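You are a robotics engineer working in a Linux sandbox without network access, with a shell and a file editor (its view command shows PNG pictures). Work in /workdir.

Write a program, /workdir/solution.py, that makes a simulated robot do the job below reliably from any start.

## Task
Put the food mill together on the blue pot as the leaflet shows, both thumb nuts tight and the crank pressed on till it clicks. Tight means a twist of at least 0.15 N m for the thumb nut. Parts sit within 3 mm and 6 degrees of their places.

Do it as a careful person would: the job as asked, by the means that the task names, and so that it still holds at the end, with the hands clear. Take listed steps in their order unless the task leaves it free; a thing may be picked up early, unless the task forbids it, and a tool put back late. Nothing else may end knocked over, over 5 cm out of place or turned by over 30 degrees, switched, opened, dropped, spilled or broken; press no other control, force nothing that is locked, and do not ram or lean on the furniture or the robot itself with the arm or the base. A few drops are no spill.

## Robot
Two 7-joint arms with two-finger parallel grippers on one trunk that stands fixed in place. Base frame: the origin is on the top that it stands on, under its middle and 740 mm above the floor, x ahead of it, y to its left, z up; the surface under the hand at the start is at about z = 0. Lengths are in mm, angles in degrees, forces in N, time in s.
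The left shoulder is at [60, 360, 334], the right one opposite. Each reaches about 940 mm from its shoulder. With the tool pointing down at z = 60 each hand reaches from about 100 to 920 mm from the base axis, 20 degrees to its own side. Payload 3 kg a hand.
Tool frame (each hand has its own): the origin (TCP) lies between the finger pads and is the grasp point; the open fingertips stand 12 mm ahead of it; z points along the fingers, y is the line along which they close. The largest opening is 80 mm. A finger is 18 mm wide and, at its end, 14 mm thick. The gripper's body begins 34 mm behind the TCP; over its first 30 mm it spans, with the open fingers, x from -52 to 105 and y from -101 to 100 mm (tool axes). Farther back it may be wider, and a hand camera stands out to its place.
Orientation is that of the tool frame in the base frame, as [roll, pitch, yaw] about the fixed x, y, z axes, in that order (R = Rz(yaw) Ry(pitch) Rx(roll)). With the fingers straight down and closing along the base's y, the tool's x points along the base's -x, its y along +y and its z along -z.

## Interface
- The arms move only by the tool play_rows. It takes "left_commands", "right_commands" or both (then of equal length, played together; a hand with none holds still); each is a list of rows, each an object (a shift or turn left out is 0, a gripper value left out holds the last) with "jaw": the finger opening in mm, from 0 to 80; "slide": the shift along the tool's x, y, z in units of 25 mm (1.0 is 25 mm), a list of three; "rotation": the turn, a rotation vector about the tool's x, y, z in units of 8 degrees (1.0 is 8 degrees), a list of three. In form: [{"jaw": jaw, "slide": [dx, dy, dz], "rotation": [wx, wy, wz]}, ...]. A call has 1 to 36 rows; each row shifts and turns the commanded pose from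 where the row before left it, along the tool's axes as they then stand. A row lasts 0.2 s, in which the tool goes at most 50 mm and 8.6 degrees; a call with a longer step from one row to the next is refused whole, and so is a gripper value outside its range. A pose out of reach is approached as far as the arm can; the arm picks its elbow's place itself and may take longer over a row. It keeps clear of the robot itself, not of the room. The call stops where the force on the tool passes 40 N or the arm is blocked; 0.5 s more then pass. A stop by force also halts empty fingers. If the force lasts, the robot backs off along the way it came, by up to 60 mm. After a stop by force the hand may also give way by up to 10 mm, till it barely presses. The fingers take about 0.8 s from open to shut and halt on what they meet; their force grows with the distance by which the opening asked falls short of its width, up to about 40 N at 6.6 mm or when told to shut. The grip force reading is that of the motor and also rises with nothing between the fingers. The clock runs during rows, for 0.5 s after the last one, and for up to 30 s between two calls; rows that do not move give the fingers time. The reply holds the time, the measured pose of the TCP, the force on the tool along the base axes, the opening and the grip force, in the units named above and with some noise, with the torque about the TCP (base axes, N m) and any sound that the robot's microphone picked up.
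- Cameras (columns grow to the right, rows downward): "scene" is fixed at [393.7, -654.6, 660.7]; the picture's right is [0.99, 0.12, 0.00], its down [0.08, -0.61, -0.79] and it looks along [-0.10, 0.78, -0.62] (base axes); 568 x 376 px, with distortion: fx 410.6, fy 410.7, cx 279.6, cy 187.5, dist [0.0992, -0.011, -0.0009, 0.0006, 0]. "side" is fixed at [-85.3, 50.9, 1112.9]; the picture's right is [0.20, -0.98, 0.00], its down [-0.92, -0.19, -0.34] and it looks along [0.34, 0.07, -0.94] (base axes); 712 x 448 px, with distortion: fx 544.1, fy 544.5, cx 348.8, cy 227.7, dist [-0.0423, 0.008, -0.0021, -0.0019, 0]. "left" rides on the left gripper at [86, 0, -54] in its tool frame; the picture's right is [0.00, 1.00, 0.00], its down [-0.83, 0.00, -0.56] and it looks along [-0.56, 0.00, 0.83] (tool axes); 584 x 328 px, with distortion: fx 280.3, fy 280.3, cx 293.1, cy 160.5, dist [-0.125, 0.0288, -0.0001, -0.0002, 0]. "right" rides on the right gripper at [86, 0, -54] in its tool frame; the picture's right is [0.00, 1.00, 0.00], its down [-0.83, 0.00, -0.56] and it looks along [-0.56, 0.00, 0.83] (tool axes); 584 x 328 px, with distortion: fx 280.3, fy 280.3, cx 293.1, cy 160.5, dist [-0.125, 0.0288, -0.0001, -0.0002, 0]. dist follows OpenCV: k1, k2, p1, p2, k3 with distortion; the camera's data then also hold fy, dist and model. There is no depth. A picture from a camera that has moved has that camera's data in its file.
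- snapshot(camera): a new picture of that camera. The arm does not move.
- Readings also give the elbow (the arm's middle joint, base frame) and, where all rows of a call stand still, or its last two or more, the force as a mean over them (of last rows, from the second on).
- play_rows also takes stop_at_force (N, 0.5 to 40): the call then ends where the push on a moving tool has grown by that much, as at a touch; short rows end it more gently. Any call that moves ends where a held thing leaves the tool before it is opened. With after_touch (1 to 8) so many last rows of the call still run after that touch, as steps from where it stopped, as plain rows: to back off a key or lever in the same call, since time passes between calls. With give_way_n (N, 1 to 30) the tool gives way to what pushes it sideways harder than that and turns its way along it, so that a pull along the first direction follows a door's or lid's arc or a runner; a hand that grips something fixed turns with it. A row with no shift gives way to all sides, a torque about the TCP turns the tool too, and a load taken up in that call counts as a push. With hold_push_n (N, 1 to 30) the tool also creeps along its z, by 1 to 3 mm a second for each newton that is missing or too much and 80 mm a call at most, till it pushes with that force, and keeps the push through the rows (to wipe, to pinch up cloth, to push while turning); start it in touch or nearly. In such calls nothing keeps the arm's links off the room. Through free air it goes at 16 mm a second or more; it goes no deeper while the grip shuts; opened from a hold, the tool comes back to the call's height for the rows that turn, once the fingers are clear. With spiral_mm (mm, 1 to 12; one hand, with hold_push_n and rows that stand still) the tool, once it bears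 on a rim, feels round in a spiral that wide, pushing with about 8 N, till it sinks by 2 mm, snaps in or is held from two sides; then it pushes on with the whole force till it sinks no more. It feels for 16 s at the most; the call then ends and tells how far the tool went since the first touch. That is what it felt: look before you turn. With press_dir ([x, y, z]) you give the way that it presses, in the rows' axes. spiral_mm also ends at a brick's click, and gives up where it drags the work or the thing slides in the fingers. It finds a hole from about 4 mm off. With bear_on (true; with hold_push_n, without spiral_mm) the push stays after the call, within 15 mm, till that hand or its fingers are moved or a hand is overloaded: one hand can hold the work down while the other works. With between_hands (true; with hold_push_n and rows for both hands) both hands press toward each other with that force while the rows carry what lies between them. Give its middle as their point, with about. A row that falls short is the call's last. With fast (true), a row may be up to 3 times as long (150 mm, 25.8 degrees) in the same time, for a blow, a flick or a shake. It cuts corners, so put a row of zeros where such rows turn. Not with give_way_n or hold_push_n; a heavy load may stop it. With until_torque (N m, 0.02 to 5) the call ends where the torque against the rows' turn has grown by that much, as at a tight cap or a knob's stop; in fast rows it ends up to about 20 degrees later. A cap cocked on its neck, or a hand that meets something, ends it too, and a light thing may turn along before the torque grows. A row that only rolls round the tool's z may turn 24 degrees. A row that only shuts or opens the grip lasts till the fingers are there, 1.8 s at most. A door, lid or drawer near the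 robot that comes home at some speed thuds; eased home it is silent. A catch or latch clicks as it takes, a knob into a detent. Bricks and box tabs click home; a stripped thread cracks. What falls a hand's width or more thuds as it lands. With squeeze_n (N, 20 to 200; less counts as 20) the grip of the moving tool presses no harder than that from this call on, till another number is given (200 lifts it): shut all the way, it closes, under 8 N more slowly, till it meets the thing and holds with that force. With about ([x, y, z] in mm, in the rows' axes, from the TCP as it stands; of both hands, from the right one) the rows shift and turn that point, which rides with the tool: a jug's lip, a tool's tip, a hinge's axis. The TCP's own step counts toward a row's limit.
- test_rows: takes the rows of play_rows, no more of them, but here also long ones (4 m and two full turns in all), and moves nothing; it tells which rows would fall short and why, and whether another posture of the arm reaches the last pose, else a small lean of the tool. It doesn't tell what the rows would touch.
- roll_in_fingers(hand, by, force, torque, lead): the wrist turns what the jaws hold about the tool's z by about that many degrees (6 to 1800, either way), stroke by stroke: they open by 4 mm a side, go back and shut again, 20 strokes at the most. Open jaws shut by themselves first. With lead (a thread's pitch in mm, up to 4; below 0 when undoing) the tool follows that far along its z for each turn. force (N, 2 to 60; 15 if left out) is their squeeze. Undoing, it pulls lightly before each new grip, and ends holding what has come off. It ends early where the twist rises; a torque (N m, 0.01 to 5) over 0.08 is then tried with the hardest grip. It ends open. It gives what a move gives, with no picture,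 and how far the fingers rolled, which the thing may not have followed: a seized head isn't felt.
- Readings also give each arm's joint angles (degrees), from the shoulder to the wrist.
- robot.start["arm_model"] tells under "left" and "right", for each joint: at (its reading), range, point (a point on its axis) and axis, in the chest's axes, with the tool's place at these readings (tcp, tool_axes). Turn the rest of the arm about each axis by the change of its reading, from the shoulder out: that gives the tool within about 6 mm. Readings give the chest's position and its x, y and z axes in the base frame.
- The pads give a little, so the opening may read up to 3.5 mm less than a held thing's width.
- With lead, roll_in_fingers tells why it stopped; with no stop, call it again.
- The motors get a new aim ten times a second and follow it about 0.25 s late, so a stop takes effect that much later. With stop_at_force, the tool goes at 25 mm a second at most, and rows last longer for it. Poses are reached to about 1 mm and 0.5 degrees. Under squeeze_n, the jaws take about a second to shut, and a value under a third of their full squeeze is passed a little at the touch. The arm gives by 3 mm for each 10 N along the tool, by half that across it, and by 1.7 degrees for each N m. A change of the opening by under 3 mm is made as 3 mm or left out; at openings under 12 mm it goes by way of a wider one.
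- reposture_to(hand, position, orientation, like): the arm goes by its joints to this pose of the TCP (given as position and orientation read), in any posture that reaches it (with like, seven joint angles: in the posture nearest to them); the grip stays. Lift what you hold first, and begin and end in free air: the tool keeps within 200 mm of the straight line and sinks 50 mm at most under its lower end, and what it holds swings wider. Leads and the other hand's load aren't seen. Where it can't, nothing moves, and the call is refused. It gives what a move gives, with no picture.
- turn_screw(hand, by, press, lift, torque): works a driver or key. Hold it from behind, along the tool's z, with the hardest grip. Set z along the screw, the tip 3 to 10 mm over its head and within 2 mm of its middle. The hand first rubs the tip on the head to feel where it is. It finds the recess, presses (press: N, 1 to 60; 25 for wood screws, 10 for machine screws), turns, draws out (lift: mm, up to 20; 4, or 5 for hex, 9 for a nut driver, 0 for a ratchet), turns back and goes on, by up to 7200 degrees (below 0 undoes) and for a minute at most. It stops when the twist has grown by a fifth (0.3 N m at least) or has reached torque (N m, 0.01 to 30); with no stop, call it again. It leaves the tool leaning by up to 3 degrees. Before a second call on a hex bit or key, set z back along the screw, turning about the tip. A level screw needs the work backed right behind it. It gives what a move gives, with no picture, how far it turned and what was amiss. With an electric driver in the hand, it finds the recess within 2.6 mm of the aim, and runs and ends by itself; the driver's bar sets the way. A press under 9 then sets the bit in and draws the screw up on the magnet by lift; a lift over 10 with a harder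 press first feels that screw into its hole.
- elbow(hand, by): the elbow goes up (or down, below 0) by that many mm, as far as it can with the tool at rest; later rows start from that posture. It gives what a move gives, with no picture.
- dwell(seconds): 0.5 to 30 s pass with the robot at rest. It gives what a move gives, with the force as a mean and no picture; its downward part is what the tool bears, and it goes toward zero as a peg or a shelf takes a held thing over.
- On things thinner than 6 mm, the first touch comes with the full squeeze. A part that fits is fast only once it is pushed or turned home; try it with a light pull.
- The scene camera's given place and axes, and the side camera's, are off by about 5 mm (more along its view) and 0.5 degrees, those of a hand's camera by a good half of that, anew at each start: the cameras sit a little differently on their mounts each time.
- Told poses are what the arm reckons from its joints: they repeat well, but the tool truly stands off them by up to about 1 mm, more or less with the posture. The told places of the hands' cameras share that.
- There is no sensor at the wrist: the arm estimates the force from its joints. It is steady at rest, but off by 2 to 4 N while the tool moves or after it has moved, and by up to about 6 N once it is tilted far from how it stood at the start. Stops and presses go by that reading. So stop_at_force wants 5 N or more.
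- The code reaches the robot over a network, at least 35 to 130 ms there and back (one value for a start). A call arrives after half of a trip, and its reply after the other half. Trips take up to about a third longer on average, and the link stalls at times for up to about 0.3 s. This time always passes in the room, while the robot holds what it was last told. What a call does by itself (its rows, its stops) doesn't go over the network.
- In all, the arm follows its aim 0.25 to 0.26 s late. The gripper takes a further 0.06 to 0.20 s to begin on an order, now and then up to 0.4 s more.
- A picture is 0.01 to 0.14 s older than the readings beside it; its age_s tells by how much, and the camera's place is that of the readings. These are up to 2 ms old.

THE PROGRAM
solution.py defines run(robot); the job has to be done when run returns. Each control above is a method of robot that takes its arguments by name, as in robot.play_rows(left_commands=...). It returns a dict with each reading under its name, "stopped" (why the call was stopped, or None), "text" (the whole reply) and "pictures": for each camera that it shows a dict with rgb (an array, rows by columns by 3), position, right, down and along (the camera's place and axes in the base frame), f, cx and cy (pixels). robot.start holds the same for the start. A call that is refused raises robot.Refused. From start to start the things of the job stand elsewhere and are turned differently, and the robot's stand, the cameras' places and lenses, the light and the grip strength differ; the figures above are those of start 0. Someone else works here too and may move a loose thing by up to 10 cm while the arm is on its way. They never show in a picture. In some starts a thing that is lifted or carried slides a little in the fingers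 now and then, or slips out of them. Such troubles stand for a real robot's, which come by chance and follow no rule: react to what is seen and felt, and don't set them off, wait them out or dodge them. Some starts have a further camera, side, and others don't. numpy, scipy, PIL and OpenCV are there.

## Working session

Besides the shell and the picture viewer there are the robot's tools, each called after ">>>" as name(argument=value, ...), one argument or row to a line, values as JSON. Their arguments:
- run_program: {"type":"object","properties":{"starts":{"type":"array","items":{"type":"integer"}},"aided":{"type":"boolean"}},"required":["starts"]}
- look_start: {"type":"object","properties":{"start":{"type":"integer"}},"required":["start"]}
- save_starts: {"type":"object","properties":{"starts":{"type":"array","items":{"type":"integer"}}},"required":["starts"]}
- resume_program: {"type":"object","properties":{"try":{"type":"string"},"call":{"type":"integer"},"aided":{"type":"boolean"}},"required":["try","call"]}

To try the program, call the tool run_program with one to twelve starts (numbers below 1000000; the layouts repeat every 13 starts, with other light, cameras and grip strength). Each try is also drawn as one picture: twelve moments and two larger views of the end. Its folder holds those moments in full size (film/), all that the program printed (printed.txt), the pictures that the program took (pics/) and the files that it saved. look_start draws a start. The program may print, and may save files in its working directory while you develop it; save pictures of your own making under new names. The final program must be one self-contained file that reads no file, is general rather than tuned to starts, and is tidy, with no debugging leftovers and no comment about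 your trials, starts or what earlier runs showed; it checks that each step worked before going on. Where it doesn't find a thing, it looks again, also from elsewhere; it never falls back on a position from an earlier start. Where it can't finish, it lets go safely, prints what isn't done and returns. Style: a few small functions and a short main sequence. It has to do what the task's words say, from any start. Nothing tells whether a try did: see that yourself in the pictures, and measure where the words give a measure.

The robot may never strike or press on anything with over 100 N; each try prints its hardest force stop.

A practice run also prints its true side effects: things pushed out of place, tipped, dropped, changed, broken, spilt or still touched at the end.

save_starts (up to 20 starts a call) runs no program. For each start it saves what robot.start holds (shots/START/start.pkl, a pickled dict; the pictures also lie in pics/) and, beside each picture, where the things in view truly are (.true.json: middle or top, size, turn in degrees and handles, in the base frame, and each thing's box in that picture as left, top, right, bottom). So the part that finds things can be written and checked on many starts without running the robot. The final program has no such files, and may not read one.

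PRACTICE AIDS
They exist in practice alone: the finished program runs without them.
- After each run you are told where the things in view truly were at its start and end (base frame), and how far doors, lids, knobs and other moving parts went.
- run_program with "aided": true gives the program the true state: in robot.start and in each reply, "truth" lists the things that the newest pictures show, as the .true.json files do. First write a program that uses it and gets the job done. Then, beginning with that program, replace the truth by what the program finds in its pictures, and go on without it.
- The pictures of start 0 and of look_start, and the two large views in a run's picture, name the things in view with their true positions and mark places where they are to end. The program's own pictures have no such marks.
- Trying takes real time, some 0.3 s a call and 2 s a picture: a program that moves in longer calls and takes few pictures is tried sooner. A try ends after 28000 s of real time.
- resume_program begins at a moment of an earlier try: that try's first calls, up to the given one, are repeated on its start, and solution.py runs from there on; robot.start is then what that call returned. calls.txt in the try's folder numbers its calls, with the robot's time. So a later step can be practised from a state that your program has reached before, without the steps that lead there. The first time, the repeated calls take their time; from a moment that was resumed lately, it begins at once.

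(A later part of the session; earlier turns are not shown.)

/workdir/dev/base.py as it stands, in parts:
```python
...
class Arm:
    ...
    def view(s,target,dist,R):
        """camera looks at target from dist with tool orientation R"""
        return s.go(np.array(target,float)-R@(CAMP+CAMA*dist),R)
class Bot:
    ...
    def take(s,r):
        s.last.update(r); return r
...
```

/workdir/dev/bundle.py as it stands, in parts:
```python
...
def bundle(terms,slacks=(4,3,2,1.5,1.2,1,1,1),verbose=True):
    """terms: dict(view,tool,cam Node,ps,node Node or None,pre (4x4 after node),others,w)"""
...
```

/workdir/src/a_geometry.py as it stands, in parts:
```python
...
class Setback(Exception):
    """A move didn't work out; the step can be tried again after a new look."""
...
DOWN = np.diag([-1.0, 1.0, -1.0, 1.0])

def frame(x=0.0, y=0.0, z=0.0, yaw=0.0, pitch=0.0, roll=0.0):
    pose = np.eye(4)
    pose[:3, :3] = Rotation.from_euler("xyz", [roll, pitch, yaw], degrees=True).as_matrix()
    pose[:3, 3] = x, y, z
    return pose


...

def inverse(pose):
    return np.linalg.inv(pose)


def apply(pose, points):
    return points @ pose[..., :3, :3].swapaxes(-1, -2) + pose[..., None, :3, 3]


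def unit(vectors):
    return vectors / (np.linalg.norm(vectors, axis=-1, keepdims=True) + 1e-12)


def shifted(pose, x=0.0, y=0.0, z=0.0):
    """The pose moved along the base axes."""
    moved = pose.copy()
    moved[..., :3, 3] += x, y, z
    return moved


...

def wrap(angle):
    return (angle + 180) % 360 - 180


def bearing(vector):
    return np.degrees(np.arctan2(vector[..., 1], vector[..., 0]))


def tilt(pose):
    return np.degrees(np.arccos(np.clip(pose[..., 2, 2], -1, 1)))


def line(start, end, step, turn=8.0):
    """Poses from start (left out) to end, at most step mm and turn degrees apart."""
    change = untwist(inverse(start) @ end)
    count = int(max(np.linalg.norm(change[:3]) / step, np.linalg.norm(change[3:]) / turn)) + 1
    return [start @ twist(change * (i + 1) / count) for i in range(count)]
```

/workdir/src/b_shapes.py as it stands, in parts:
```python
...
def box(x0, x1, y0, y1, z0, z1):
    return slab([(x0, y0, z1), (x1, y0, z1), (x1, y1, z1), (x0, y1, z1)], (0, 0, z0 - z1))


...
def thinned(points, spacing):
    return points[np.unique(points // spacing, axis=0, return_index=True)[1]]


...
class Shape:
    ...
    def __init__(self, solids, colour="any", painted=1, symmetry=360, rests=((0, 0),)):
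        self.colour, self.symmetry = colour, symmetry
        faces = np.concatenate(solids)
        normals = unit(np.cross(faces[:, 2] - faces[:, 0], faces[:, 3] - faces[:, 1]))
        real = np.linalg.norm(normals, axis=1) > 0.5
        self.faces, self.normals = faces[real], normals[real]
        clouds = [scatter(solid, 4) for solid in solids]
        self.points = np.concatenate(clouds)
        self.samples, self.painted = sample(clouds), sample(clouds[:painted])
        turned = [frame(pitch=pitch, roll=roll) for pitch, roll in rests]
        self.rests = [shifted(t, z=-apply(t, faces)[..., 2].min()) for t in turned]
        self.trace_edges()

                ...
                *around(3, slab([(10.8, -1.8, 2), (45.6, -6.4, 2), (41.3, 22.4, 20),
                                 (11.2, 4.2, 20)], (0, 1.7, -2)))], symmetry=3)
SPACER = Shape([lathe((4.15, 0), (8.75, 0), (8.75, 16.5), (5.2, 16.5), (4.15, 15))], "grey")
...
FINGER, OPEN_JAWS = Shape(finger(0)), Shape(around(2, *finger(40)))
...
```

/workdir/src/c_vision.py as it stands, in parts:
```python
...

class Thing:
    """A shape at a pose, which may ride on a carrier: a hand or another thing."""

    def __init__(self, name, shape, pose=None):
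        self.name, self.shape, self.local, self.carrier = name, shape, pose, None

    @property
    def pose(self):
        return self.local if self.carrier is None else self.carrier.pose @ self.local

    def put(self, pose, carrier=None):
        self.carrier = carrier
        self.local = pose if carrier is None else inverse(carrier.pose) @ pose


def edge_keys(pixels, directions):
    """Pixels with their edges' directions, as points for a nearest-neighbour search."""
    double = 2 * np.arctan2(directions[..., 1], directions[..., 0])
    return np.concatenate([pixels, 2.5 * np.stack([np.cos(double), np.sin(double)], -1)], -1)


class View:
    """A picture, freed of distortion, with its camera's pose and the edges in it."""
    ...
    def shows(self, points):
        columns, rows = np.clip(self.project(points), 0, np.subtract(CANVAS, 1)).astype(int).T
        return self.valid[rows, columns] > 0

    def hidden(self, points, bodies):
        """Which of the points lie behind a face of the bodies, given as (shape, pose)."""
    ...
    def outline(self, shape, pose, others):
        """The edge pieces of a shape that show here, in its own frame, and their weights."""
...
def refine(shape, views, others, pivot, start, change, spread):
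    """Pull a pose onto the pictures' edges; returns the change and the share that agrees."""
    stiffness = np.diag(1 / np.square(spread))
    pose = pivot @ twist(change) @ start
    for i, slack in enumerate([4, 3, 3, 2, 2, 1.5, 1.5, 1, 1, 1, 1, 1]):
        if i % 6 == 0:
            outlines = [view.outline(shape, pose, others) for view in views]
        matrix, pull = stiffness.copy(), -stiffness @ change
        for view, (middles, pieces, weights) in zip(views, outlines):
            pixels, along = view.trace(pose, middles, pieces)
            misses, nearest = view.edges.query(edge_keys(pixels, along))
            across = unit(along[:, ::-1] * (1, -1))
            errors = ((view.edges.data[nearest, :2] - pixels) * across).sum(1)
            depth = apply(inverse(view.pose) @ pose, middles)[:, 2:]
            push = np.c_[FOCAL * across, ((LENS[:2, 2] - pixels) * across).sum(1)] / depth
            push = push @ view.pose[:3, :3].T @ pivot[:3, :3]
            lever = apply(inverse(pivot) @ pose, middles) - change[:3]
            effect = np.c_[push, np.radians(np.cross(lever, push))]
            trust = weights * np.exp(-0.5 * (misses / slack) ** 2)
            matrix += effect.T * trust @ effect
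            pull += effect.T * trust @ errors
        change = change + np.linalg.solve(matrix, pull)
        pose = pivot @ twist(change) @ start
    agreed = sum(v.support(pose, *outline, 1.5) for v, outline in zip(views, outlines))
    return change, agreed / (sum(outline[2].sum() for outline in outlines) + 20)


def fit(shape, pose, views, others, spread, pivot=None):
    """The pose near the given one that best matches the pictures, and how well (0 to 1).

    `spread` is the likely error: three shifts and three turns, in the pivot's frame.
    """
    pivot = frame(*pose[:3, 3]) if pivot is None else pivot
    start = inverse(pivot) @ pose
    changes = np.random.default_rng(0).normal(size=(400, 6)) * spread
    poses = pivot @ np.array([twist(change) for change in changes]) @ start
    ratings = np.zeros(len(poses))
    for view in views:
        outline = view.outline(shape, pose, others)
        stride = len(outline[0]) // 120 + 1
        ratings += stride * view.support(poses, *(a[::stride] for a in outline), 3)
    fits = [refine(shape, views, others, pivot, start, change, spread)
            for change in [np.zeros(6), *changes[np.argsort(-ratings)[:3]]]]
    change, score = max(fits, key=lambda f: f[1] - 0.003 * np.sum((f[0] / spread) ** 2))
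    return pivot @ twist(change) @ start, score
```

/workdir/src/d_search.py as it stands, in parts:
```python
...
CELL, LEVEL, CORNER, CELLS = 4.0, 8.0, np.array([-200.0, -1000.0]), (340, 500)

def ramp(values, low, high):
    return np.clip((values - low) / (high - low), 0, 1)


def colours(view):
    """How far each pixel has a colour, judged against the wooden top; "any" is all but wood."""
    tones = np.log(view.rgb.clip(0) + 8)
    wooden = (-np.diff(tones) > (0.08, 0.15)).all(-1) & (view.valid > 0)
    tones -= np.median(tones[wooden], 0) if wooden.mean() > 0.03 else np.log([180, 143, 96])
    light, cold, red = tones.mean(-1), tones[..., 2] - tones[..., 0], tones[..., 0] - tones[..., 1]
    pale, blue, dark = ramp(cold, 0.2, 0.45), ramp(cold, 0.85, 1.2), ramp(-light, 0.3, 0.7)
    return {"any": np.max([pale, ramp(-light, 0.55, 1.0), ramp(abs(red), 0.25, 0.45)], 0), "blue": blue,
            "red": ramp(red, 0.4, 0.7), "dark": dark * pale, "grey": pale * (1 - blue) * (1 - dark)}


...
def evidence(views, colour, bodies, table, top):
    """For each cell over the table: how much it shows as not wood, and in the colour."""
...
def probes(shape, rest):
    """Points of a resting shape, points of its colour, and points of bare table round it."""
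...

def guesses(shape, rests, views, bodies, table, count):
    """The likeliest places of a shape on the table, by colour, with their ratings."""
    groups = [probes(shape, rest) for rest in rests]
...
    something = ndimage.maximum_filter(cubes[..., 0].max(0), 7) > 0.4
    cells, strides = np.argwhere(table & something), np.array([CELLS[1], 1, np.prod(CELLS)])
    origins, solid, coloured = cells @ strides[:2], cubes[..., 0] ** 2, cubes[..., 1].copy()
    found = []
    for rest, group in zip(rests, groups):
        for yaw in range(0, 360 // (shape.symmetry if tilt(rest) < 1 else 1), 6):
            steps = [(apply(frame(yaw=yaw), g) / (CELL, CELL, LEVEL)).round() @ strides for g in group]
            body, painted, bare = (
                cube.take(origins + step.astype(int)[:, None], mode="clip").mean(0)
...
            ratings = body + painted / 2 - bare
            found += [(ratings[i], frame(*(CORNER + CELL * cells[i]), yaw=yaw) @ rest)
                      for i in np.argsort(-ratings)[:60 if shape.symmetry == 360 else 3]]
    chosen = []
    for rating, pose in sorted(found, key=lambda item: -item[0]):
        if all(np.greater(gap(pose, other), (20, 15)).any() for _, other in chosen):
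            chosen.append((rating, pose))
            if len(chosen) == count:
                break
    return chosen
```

```bash
cd /workdir
python3 - <<'EOF'
s=open('src/a_geometry.py').read()
i=s.index("def frame("); j=s.index("def inverse(")
s=s[:i]+'''def posed(shifts, rotations):
    poses = np.tile(np.eye(4), (*shifts.shape[:-1], 1, 1))
    poses[..., :3, :3] = rotations.as_matrix().reshape(*shifts.shape, 3)
    poses[..., :3, 3] = shifts
    return poses


def frame(x=0.0, y=0.0, z=0.0, yaw=0.0, pitch=0.0, roll=0.0):
    values = np.stack(np.broadcast_arrays(x, y, z, yaw, pitch, roll), -1)
    return posed(values[..., :3], Rotation.from_euler("ZYX", values.reshape(-1, 6)[:, 3:], True))


def twist(vectors):
    """Poses from shifts and rotation vectors, six numbers each."""
    return posed(vectors[..., :3], Rotation.from_rotvec(vectors.reshape(-1, 6)[:, 3:], True))


def untwist(poses):
    turns = Rotation.from_matrix(poses.reshape(-1, 4, 4)[:, :3, :3]).as_rotvec(True)
    return np.concatenate([poses[..., :3, 3], turns.reshape(*poses.shape[:-2], 3)], -1)


'''+s[j:]
i=s.index("def shifted("); j=s.index("def wrap(")
s=s[:i]+'''def raised(poses, height):
    return frame(z=height) @ poses


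def backed(tools, distance):
    return tools @ frame(z=np.negative(distance))


def gap(a, b):
    """Distance and angle between poses."""
    step = untwist(inverse(a) @ b)
    return np.linalg.norm(step[..., :3], axis=-1), np.linalg.norm(step[..., 3:], axis=-1)


def ramp(values, low, high):
    return np.clip((values - low) / (high - low), 0, 1)


'''+s[j:]
i=s.index("def line(")
s=s[:i]+'''def line(start, end, step, turn=7.0):
    """Poses from start (left out) to end, at most step mm and turn degrees apart."""
    count = int(max(np.divide(gap(start, end), (step, turn)))) + 1
    return start @ twist(np.linspace(0, untwist(inverse(start) @ end), count + 1)[1:])
'''
open('src/a_geometry.py','w').write(s)
s=open('src/b_shapes.py').read()
s=s.replace("shifted(t, z=-apply(t, faces)[..., 2].min())","raised(t, -apply(t, faces)[..., 2].min())")
s=s.replace("(0, 1.7, -2)))], symmetry=3)","(0, 1.7, -2)))], \"grey\", 4, symmetry=3)")
open('src/b_shapes.py','w').write(s)
s=open('src/c_vision.py').read()
s=s.replace("pivot @ np.array([twist(change) for change in changes]) @ start","pivot @ twist(changes) @ start")
s=s.replace("trust = weights * np.exp(","trust = 0.3 * weights * np.exp(")
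s=s.replace('''    return change, agreed / (sum(outline[2].sum() for outline in outlines) + 20)
''','''    doubt = 0.002 * np.sum((change / spread) ** 2)
    return pose, agreed / (sum(outline[2].sum() for outline in outlines) + 20) - doubt
''')
s=s.replace('''    change, score = max(fits, key=lambda f: f[1] - 0.003 * np.sum((f[0] / spread) ** 2))
    return pivot @ twist(change) @ start, score
''','''    return max(fits, key=lambda found: found[1])
''')
s=s.replace("returns the change and the share that agrees.","returns it with the share that agrees.")
i=s.index("class Thing:"); j=s.index("def edge_keys")
s=s[:i]+s[j:]
open('src/c_vision.py','w').write(s)
s=open('src/d_search.py').read()
i=s.index("def ramp("); j=s.index("def colours")
s=s[:i]+s[j:]
i=s.index("def guesses(")
s=s[:i]+'''def cells_of(points):
    cells = ((points[..., :2] - CORNER) / CELL).round().astype(int)
    return tuple(np.moveaxis(np.clip(cells, 0, np.subtract(CELLS, 1)), -1, 0))


def guesses(shape, rests, views, bodies, table):
    """Places of a shape on the table with their ratings by colour, the likeliest first."""
    groups = [probes(shape, rest) for rest in rests]
    cubes = evidence(views, shape.colour, bodies, table, np.vstack(sum(groups, []))[:, 2].max())
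    free = table & (ndimage.maximum_filter(cubes[..., 0].max(0), 7) > 0.4)
    for other, pose in bodies:
        points = apply(pose, other.points)
        free[cells_of(points[points[:, 2] < 30])] = False
    cells, strides = np.argwhere(free), np.array([CELLS[1], 1, np.prod(CELLS)])
    origins, solid, coloured = cells @ strides[:2], cubes[..., 0] ** 2, cubes[..., 1].copy()
    ratings, poses = [], []
    for rest, group in zip(rests, groups):
        for turn in frame(yaw=np.arange(0, 360 // shape.symmetry if tilt(rest) < 1 else 360, 6)):
            steps = [(apply(turn, g) / (CELL, CELL, LEVEL)).round() @ strides for g in group]
            body, painted, bare = (
                cube.take(origins + step.astype(int)[:, None], mode="clip").mean(0)
                for cube, step in zip((solid, coloured, solid), steps))
            best = np.argsort(bare - body - painted / 2)[:200]
            ratings.append((body + painted / 2 - bare)[best])
            poses.append(frame(*(CORNER + CELL * cells[best]).T) @ turn @ rest)
    ratings, poses = np.concatenate(ratings), np.concatenate(poses)
    while len(ratings):
        best = poses[ratings.argmax()]
        yield ratings.max(), best
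        distances, angles = gap(best, poses)
        apart = (distances > 20) | (angles > 20) | (abs(poses[:, 2, 3] - best[2, 3]) > 5)
        ratings, poses = ratings[apart], poses[apart]


def search(shape, rests, views, bodies, table):
    """Where a shape rests on the table, among the known bodies; None if it isn't seen."""
    found = []
    for rating, pose in itertools.islice(guesses(shape, rests, views, bodies, table), 12):
        middle = apply(pose, shape.points).mean(0, keepdims=True)
        clear = [v for v in views if (v.shows(middle) & ~v.hidden(middle, bodies + v.in_front))]
        clear.sort(key=lambda view: np.linalg.norm(view.pose[:3, 3] - middle))
        pose, score = fit(shape, pose, clear[:4], bodies, (3, 3, 1, 0.5, 0.5, 3))
        found.append((rating + score if score > 0.45 else 0, pose))
        merit, pose = max(found, key=lambda item: item[0])
        if len(found) >= 4 and merit > 1.05:
            return pose
    return None
'''
open('src/d_search.py','w').write(s)
EOF
cat > src/e_arm.py <<'EOF'


# ---------------------------------------------------------------- arms

def balls(x0, x1, y0, y1, z0, z1, radius):
    """Balls (x, y, z, radius) that fill a box."""
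    axes = [np.unique(np.linspace(low + radius, high - radius, int((high - low) / radius / 1.5) + 1))
            for low, high in ((x0, x1), (y0, y1), (z0, z1))]
    return np.stack(np.meshgrid(*axes, radius), -1).reshape(-1, 4)


FINGER_BALLS = np.vstack([balls(-9, 9, 0, 15, -6, 12, 5), balls(-10, 10, 8, 28, -34, -6, 8)])
HAND_BALLS = np.vstack([
    balls(-20, 20, -103, 103, -112, -34, 14), balls(-53, -25, -17, 17, -82, -44, 10),
    balls(76, 110, -14, 14, -82, -48, 10), balls(20, 84, -10, 10, -96, -68, 10),
    balls(-20, 20, -94, 94, -152, -112, 20), balls(-52, 52, -52, 52, -260, -100, 52)])


class Arm:
    """One arm: its readings, its kinematics and its camera."""

    def __init__(self, robot, name):
        self.robot, self.name, self.side = robot, name, 1 if name == "left" else -1
        self.load, self.clicked = None, False
        self.read(robot.start)
        model, chest = robot.start["arm_model"][name], robot.start["chest position"]
        self.zero, self.limits = np.array(model["at"]), np.array(model["range"])
        self.pivots, self.axes = np.add(model["point"], chest), unit(np.array(model["axis"]))
        self.tool = frame(*np.add(model["tcp"], chest))
        self.tool[:3, :3] = np.transpose(model["tool_axes"])
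        self.foot = self.pivots[0] * (1, 1, 0)
        self.home = self.station(60, 450, 0)
        self.mount = frame(86, 0, -54, pitch=-34.2) @ frame(yaw=90)

    def read(self, reply):
        roll, pitch, yaw = reply[self.name + "_orientation"]
        self.pose = frame(*reply[self.name + "_position"], yaw, pitch, roll)
        self.joints = np.array(reply[self.name + "_joint angles"])
        self.opening = reply[self.name + "_opening"]
        self.torque = reply[self.name + "_ft_torque"][2]
        self.clicked |= "snap" in str(reply.get("heard"))

    # -- moving

    def rows(self, poses):
        steps = untwist(inverse(np.array([self.pose, *poses[:-1]])) @ poses)
        return [{"slide": (s[:3] / 25).tolist(), "rotation": (s[3:] / 8).tolist()} for s in steps]

    def play(self, rows, **options):
        """Play the rows; returns why they were stopped, if they were."""
        reply = self.robot.play_rows(**{self.name + "_commands": rows}, **options)
        self.read(reply)
        if self.load and self.opening < 3:
            dropped, self.load = self.load, None
            dropped.put(None)
            raise Setback(f"the {dropped.name} slipped out of the fingers")
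        return reply["stopped"]

    def follow(self, poses):
        for first in range(0, len(poses), 36):
            stopped = self.play(self.rows(poses[first:first + 36]))
            if stopped:
                raise Setback(f"the {self.name} arm was stopped: {stopped}")
        if np.greater(gap(self.pose, poses[-1]), (5, 3)).any():
            raise Setback(f"the {self.name} arm fell short")

    def move(self, goal, step=20):
        self.follow(line(self.pose, goal, step))

    def feel(self, goal, step=2, force=6):
        """Move slowly toward the goal; returns whether a touch ended the move."""
        poses = line(self.pose, goal, step)
        return any(self.play(self.rows(poses[first:first + 36]), stop_at_force=force)
                   for first in range(0, len(poses), 36))

    def jaws(self, opening):
        if opening > 0:
            self.load = None
        self.play([{"jaw": min(opening, 80)}] * 2)

    def reaches(self, poses):
        """Ask the robot whether it could go through the poses."""
        poses = poses[np.linspace(0, len(poses) - 1, min(len(poses), 36)).astype(int)]
        reply = self.robot.test_rows(**{self.name + "_commands": self.rows(poses)})
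        return "short" not in reply["text"]

    # -- seeing

    def snap(self):
        return self.robot.snapshot(camera=self.name)["pictures"][self.name]

    def look(self):
        fingers = self.pose @ frame(yaw=[0, 180]) @ frame(y=self.opening / 2)
        return View(self.snap(), self.pose @ self.mount, [(FINGER, pose) for pose in fingers])

    def calibrate(self, pictures):
        """Find the camera's true mount from the open fingers, which stay put in its pictures."""
        blend = dict(pictures[0], rgb=np.mean([picture["rgb"] for picture in pictures], 0))
        seen, score = fit(OPEN_JAWS, np.eye(4), [View(blend, self.mount)], [],
                          (2, 2, 3.5, 0.2, 0.2, 0.2), self.mount)
        if score > 0.45:
            self.mount = inverse(seen) @ self.mount

    # -- kinematics

    def station(self, outward, distance, lean):
        """A tool pose high over the table, at a bearing to the arm's own side."""
        return self.unpolar(np.array([outward * self.side, distance, 380, 0, lean, 0]))

    def polar(self, tool):
        """Bearing, distance and height from the arm's foot; the tool's spin, lean and roll."""
        offset = tool[..., :3, 3] - self.foot
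        angles = Rotation.from_matrix((tool @ DOWN)[..., :3, :3]).as_euler("ZYX", True)
        spin = wrap(angles[..., 0] - bearing(offset) + 45 * self.side) - 45 * self.side
        return np.stack([bearing(offset), np.hypot(*offset.T[:2]), offset[..., 2], spin,
                         *angles.T[1:]], -1)

    def unpolar(self, values):
        toward, distance, height, spin, lean, roll = np.moveaxis(values, -1, 0)
        return (frame(*self.foot, toward) @ frame(distance, 0, height, spin, lean, roll)) @ DOWN

    def sweep(self, start, end, count=None):
        """Poses that swing round the arm's foot from start (left out) to end."""
        a, b = self.polar(start), self.polar(end)
        if count is None:
            distances, angles = gap(start, self.sweep(start, end, 1))
            span = abs(b - a)
            way = np.linalg.norm([np.radians(span[0]) * max(a[1], b[1]), *span[1:3]])
            count = int(max(way / 35, np.linalg.norm([span[0] + span[3], *span[4:]]) / 7)) + 1
        return self.unpolar(np.linspace(a, b, count + 1)[1:])

    def chain(self, joints):
        """The tool's pose, and the joints' points and axes, for rows of joint angles."""
        link, pivots, axes = np.eye(4), [], []
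        for pivot, axis, angle in zip(self.pivots, self.axes, (joints - self.zero).T):
            turn = twist(angle[:, None] * np.r_[0, 0, 0, axis])
            turn[:, :3, 3] = pivot - turn[:, :3, :3] @ pivot
            link = link @ turn
            pivots.append(link[:, :3] @ np.r_[pivot, 1])
            axes.append(link[:, :3, :3] @ axis)
        return link @ self.tool, np.stack(pivots, 1), np.stack(axes, 1)

    def solve(self, joints, goals):
        """The joint angles that the arm comes to on small steps to the goals, one for each row."""
        for _ in range(2):
            tools, pivots, axes = self.chain(joints)
            error = np.c_[(goals - tools)[:, :3, 3] / 300,
                          np.radians(untwist(goals @ inverse(tools))[:, 3:])]
            effect = np.dstack([np.cross(axes, tools[:, None, :3, 3] - pivots) / 300, axes])
            damped = effect.swapaxes(1, 2) @ effect + 1e-3 * np.eye(6)
            step = (effect @ np.linalg.solve(damped, error[..., None]))[..., 0]
            joints = joints + np.degrees(step).clip(-25, 25)
        return joints

    def hand_balls(self, opening):
        finger = FINGER_BALLS + (0, opening / 2, 0, 0)
        return np.vstack([HAND_BALLS, finger, finger * (1, -1, 1, 1)])

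    def posture(self, joints, goals):
        """For each row of joint angles: its strain (infinite if the goal is missed), and
        the centres of balls that stand for the forearm and wrist."""
        tools, pivots, axes = self.chain(joints)
        spare = np.minimum(joints - self.limits[:, 0], self.limits[:, 1] - joints)
        spare[:, 3] = np.minimum(spare[:, 3], joints[:, 3] - 35)
        good = (gap(tools, goals)[0] < 3) & (spare.min(1) > 3)
        forearm = np.linspace(pivots[:, 3], pivots[:, 4], 6, axis=1)
        wrist = pivots[:, 4:5] + axes[:, 5:6] * np.array([[-75], [75]])
        return np.where(good, (ramp(spare, 30, 0) ** 2).sum(1), np.inf), np.hstack([forearm, wrist])
EOF
cat > src/f_plan.py <<'EOF'


# ---------------------------------------------------------------- planning

def crowding(obstacles, centres, radii, margin):
    """How near groups of balls come to the obstacles; infinite within the margin or the table."""
    room = obstacles.query(centres, distance_upper_bound=np.max(radii) + 40)[0] - radii
    hit = (room < margin) | (centres[..., 2] - radii < margin / 2)
    return np.where(hit.any(-1), np.inf, np.sqrt((ramp(room, 40, 0) ** 3).sum(-1)))


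def effort(arm, tools, joints, body, obstacles, margin):
    """How awkward each tool pose is, with `body` as the balls that ride with the tool."""
    cost, links = arm.posture(joints, tools)
    fine = np.isfinite(cost)
    cost[fine] = (4 * cost[fine] + crowding(obstacles, links[fine], 62, 5)
                  + crowding(obstacles, apply(tools[fine], body[:, :3]), body[:, 3], margin))
    return cost


def ease(arm, stages, opening, obstacles):
    """The cost of going through stages of tool poses, a column for each choice."""
    joints = np.tile(arm.joints, (stages.shape[1], 1))
    for tools in arm.sweep(np.broadcast_to(arm.pose, stages[0].shape), stages[0], 8):
        joints = arm.solve(joints, tools)
    costs = []
    for tools in stages:
        joints = arm.solve(arm.solve(joints, tools), tools)
        costs.append(effort(arm, tools, joints, arm.hand_balls(opening), obstacles, 2))
    return np.mean(costs, 0)


def route(arm, start, end, body, obstacles):
    """Three legs (up, across, down) from one tool pose to another; None if there's no way."""
    options = []
    for up, down in itertools.product((0, 50, 110, 180, 270), repeat=2):
        a, b = raised(start, up), raised(end, down)
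        if max(a[2, 3] * (up > 0), b[2, 3] * (down > 0)) < 480:
            across = arm.sweep(a, b)
            tightness = crowding(obstacles, apply(across, body[:, :3]), body[:, 3], 6)
            cost = (up + down) / 30 + tightness.sum()
            options.append((cost, [line(start, a, 30), across, line(b, end, 30)]))
    for cost, legs in sorted(options, key=lambda option: option[0]):
        if np.isinf(cost):
            break
        tools, joints = np.concatenate(legs), [arm.joints[None]]
        lead = arm.sweep(arm.pose, start, 6)
        for tool in [*lead, *tools]:
            joints.append(arm.solve(joints[-1], tool[None]))
        joints = np.concatenate(joints[-len(tools):])
        if np.isfinite(effort(arm, tools, joints, body, obstacles, 1)[2:]).all():
            return legs
    return None


def grip_poses(part):
    """All ways to hold a part as it lies: tool poses in its frame, their widths and costs."""
    tools, widths, costs = [], [], []
    for grip in part.grips:
        spin, lean = np.reshape(np.meshgrid(grip.spins, np.arange(-75, 76, 15)), (2, -1))
        poses = part.pose @ frame(*grip.point, spin, lean) @ DOWN
        slope = np.abs(poses[:, 2, :3])
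        lowest = poses[:, 2, 3] - slope @ (9, grip.width / 2 + 26, 12)
        short = np.maximum(2.5 - lowest, 0) / np.maximum(slope[:, 2], 0.1)
        usable = (short < 10) & (slope[:, 1] < 0.3) & (poses[:, 2, 2] < -0.45)
        tools.append(inverse(part.pose) @ backed(poses, short)[usable])
        widths.append(np.full(usable.sum(), grip.width))
        costs.append((abs(lean - 5) / 8 + short / 3)[usable])
    return np.concatenate(tools), np.concatenate(widths), np.concatenate(costs)


def load_balls(part, grip):
    points = apply(inverse(grip), thinned(part.shape.points, 14))
    return np.c_[points, np.full(len(points), 4)]
EOF
```

```text
(no output)
```

```bash
cd /workdir && wc -l src/*.py dev/*.py && cat src/a_geometry.py src/b_shapes.py
```

```text
   93 src/a_geometry.py
  132 src/b_shapes.py
  137 src/c_vision.py
  113 src/d_search.py
  168 src/e_arm.py
   74 src/f_plan.py
   51 dev/base.py
   61 dev/bundle.py
    6 dev/dump.py
   11 dev/e1.py
   13 dev/e10.py
   27 dev/e11.py
   29 dev/e12.py
   43 dev/e2.py
   41 dev/e3.py
   24 dev/e4.py
   42 dev/e5.py
   27 dev/e6.py
   40 dev/e7.py
   21 dev/e8.py
   17 dev/e9.py
   20 dev/h.py
   15 dev/handview.py
   24 dev/lib.py
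   70 dev/meas.py
   18 dev/mont.py
   15 dev/mos.py
   39 dev/s1.py
    9 dev/t1.py
    7 dev/t2.py
    7 dev/t3.py
   47 dev/t4.py
   32 dev/t5.py
    4 dev/t5b.py
   14 dev/t6.py
   13 dev/t7.py
   20 dev/t8.py
   17 dev/t9.py
 1541 total
"""Assembles the food mill on the blue pot, as the leaflet shows.

Every part has a small 3-D model. The hand cameras find the parts by fitting
these models to their pictures, a planner picks an arm and a grip that reach both
the part and its place, and each step is checked by touch and by sight.
Lengths are in mm, angles in degrees, poses are 4 x 4 matrices in the base frame.
"""
import itertools

import cv2
import numpy as np
from scipy import ndimage
from scipy.spatial import cKDTree
from scipy.spatial.transform import Rotation


class Setback(Exception):
    """A move didn't work out; the step can be tried again after a new look."""


# ---------------------------------------------------------------- poses

DOWN = np.diag([-1.0, 1.0, -1.0, 1.0])


def posed(shifts, rotations):
    poses = np.tile(np.eye(4), (*shifts.shape[:-1], 1, 1))
    poses[..., :3, :3] = rotations.as_matrix().reshape(*shifts.shape, 3)
    poses[..., :3, 3] = shifts
    return poses


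def frame(x=0.0, y=0.0, z=0.0, yaw=0.0, pitch=0.0, roll=0.0):
    values = np.stack(np.broadcast_arrays(x, y, z, yaw, pitch, roll), -1)
    return posed(values[..., :3], Rotation.from_euler("ZYX", values.reshape(-1, 6)[:, 3:], True))


def twist(vectors):
    """Poses from shifts and rotation vectors, six numbers each."""
    return posed(vectors[..., :3], Rotation.from_rotvec(vectors.reshape(-1, 6)[:, 3:], True))


def untwist(poses):
    turns = Rotation.from_matrix(poses.reshape(-1, 4, 4)[:, :3, :3]).as_rotvec(True)
    return np.concatenate([poses[..., :3, 3], turns.reshape(*poses.shape[:-2], 3)], -1)


def inverse(pose):
    return np.linalg.inv(pose)


def apply(pose, points):
    return points @ pose[..., :3, :3].swapaxes(-1, -2) + pose[..., None, :3, 3]


def unit(vectors):
    return vectors / (np.linalg.norm(vectors, axis=-1, keepdims=True) + 1e-12)


def raised(poses, height):
    return frame(z=height) @ poses


def backed(tools, distance):
    return tools @ frame(z=np.negative(distance))


def gap(a, b):
    """Distance and angle between poses."""
    step = untwist(inverse(a) @ b)
    return np.linalg.norm(step[..., :3], axis=-1), np.linalg.norm(step[..., 3:], axis=-1)


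def ramp(values, low, high):
    return np.clip((values - low) / (high - low), 0, 1)


def wrap(angle):
    return (angle + 180) % 360 - 180


def bearing(vector):
    return np.degrees(np.arctan2(vector[..., 1], vector[..., 0]))


def tilt(pose):
    return np.degrees(np.arccos(np.clip(pose[..., 2, 2], -1, 1)))


def line(start, end, step, turn=7.0):
    """Poses from start (left out) to end, at most step mm and turn degrees apart."""
    count = int(max(np.divide(gap(start, end), (step, turn)))) + 1
    return start @ twist(np.linspace(0, untwist(inverse(start) @ end), count + 1)[1:])


# ---------------------------------------------------------------- shapes

def skin(grid):
    """The quads between neighbouring points of a grid."""
    corners = grid[:-1, :-1], grid[1:, :-1], grid[1:, 1:], grid[:-1, 1:]
    return np.stack(corners, 2).reshape(-1, 4, 3)


def lathe(*profile, x=0.0, y=0.0):
    """A round solid from its outline: (radius, height) points, anticlockwise."""
    r, z = np.array(profile + profile[:1], float).T
    turn = np.linspace(0, 2 * np.pi, 73 if r.max() > 40 else 33)[:, None]
    return skin(np.stack([x + r * np.cos(turn), y + r * np.sin(turn), z + 0 * turn], -1))


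def rod(radius, low, high, x=0.0, y=0.0):
    return lathe((0, low), (radius, low), (radius, high), (0, high), x=x, y=y)


def slab(top, under):
    """A solid from its top face, anticlockwise, and the way to its under face."""
    top = np.array(top, float)
    walls = skin(np.stack([top + under, top], 1)[[0, 1, 2, 3, 0]])
    return np.concatenate([walls, [top, (top + under)[::-1]]])


def box(x0, x1, y0, y1, z0, z1):
    return slab([(x0, y0, z1), (x1, y0, z1), (x1, y1, z1), (x0, y1, z1)], (0, 0, z0 - z1))


def around(count, *solids):
    """The solids, repeated evenly round the z axis."""
    return [apply(frame(yaw=360 * i / count), s) for i in range(count) for s in solids]


def thinned(points, spacing):
    return points[np.unique(points // spacing, axis=0, return_index=True)[1]]


def scatter(solid, spacing):
    """Points spread over the faces of a solid."""
    points = []
    for a, b, c, d in solid:
        counts = np.linalg.norm([b - a, d - a], axis=1) * 1.5 // spacing + 2
        s, t = np.mgrid[0:1:counts[0] * 1j, 0:1:counts[1] * 1j].reshape(2, -1, 1)
        points.append((a + s * (b - a)) * (1 - t) + (d + s * (c - d)) * t)
    return thinned(np.concatenate(points), spacing)


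def sample(clouds):
    """About 90 points, the same number from each cloud."""
    chance = np.random.default_rng(0)
    return np.concatenate([chance.choice(cloud, 90 // len(clouds)) for cloud in clouds])


class Shape:
    """A rigid body: faces, the edges that a camera may see, and points on its surface.

    The first `painted` solids have the colour that gives the body away. It looks the
    same after 1 / `symmetry` of a turn, and rests on the table at the (pitch, roll)
    pairs in `rests`, the upright one first.
    """

    def __init__(self, solids, colour="any", painted=1, symmetry=360, rests=((0, 0),)):
        self.colour, self.symmetry = colour, symmetry
        faces = np.concatenate(solids)
        normals = unit(np.cross(faces[:, 2] - faces[:, 0], faces[:, 3] - faces[:, 1]))
        real = np.linalg.norm(normals, axis=1) > 0.5
        self.faces, self.normals = faces[real], normals[real]
        clouds = [scatter(solid, 4) for solid in solids]
        self.points = np.concatenate(clouds)
        self.samples, self.painted = sample(clouds), sample(clouds[:painted])
        turned = [frame(pitch=pitch, roll=roll) for pitch, roll in rests]
        self.rests = [raised(t, -apply(t, faces)[..., 2].min()) for t in turned]
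        self.trace_edges()

    def trace_edges(self):
        """Cut the edges into short pieces, each with the normals of its two faces."""
        starts, ends = self.faces.reshape(-1, 3), np.roll(self.faces, -1, 1).reshape(-1, 3)
        twin = cKDTree(np.c_[starts, ends]).query(np.c_[ends, starts])[1]
        counts = np.ceil(np.linalg.norm(ends - starts, axis=1) / 4 - 1e-6).astype(int)
        counts[twin <= np.arange(len(twin))] = 0
        edge = np.repeat(np.arange(len(counts)), counts)
        self.pieces = (ends - starts)[edge] / counts[edge, None]
        order = np.arange(len(edge)) - (np.cumsum(counts) - counts)[edge]
        self.middles = starts[edge] + self.pieces * (order[:, None] + 0.5)
        self.sides = self.normals[edge // 4], self.normals[twin[edge] // 4]
        self.sharp = (self.sides[0] * self.sides[1]).sum(1) < 0.75


def finger(gap):
    """The pad, tip and shank of the finger that stands `gap` mm from the hand's middle."""
    shank = [(9.7, 21.7, -30), (9.7, 30.8, -30), (9.7, 14.8, -5.52), (9.7, 8, -5.52)]
    solids = (box(-8.6, 8.6, 0, 9.34, -5.5, 9.7), box(-8.6, 8.6, 9.36, 14.4, -5.5, 9.7),
              slab(shank, (-19.4, 0, 0)))
    return [solid + (0, gap, 0) for solid in solids]


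POT = Shape([lathe((82.3, 0), (82.3, 90), (78.5, 90), (78.5, 6), (0, 6), (0, 0)),
             *around(2, box(-27, 27, 106.5, 113.5, 64, 69), box(20, 27, 80, 106.4, 64, 69),
                     box(-27, -20, 80, 106.4, 64, 69))], "blue", symmetry=2)
BOWL = Shape([*around(2, box(-9.5, 9.5, 95, 132.5, 58, 69)),
              lathe((43, 0), (53, 0), (53, 4), (86, 73), (88.4, 73), (88.4, 75), (84.1, 75),
                    (48.8, 3), (43, 3)),
              *around(2, box(87, 110.3, -11.5, 11.5, 71, 75), rod(2.9, 75, 95, x=98)),
              *around(4, apply(frame(yaw=45), box(68, 94.2, -7.1, 7.1, 30, 34)))],
             "red", painted=2, symmetry=2)
DISC = Shape([lathe((3.1, 0), (48.4, 0), (48.4, 3), (8.6, 3), (8.6, 19), (4.5, 19), (3.1, 17))],
             "grey")
PADDLE = Shape([lathe((0, 5), (2.5, 5), (2.5, 16), (7, 16), (7, 50.5), (3.75, 50.5),
                      (3.75, 92.5), (2.5, 92.5), (2.5, 104.5), (0, 104.5)),
                *around(3, slab([(10.8, -1.8, 2), (45.6, -6.4, 2), (41.3, 22.4, 20),
                                 (11.2, 4.2, 20)], (0, 1.7, -2)))], "grey", 4, symmetry=3)
SPACER = Shape([lathe((4.15, 0), (8.75, 0), (8.75, 16.5), (5.2, 16.5), (4.15, 15))], "grey")
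BAR = Shape([box(-112, 112, -12, 12, 0, 8), rod(4.8, 8, 8.05),
             *around(2, rod(3.9, 8, 8.05, x=98))], symmetry=2)
BAR.rests.append(frame(z=14))
BAR_REST = Shape([box(-65, 65, -8, 8, 0, 6), *around(2, box(40, 50, -30, 30, 0, 14))])
NUT = Shape([lathe((3.6, 0), (10, 0), (10, 4), (12.7, 4), (12.7, 16), (3.6, 16))], "dark")
CRANK = Shape([lathe((0, 5), (7, 5), (11.1, 13), (11.1, 34), (7, 39), (0, 39), x=58.3),
               lathe((3.85, 0), (8.7, 0), (8.7, 17), (7, 19.3), (0, 19.3), (0, 2)),
               box(7, 68.3, -5.2, 5.2, 0.3, 5)], "red", symmetry=1,
              rests=((0, 0), (-2, 91), (-2, -91)))
LEAFLET = Shape([slab([(-210, -96, 5), (210, -96, 5), (210, 56, 265), (-210, 56, 265)], (0, 1, -1)),
                 box(-210, 210, -93, 96, 0, 2)], "grey", symmetry=1)
FINGER, OPEN_JAWS = Shape(finger(0)), Shape(around(2, *finger(40)))
STAND = Shape([rod(52, 0, 55), box(-100, 58, -30, 30, 55, 115), rod(20, 115, 700),
               *(solid + (60, y, 0) for y in (-360, 360) for solid in (
                   lathe((0, 0), (78, 0), (64, 140), (64, 400), (0, 400)),
                   box(-155, -10, -96, 96, 0, 20), box(-155, -10, -70, 70, 20, 100)))])
```

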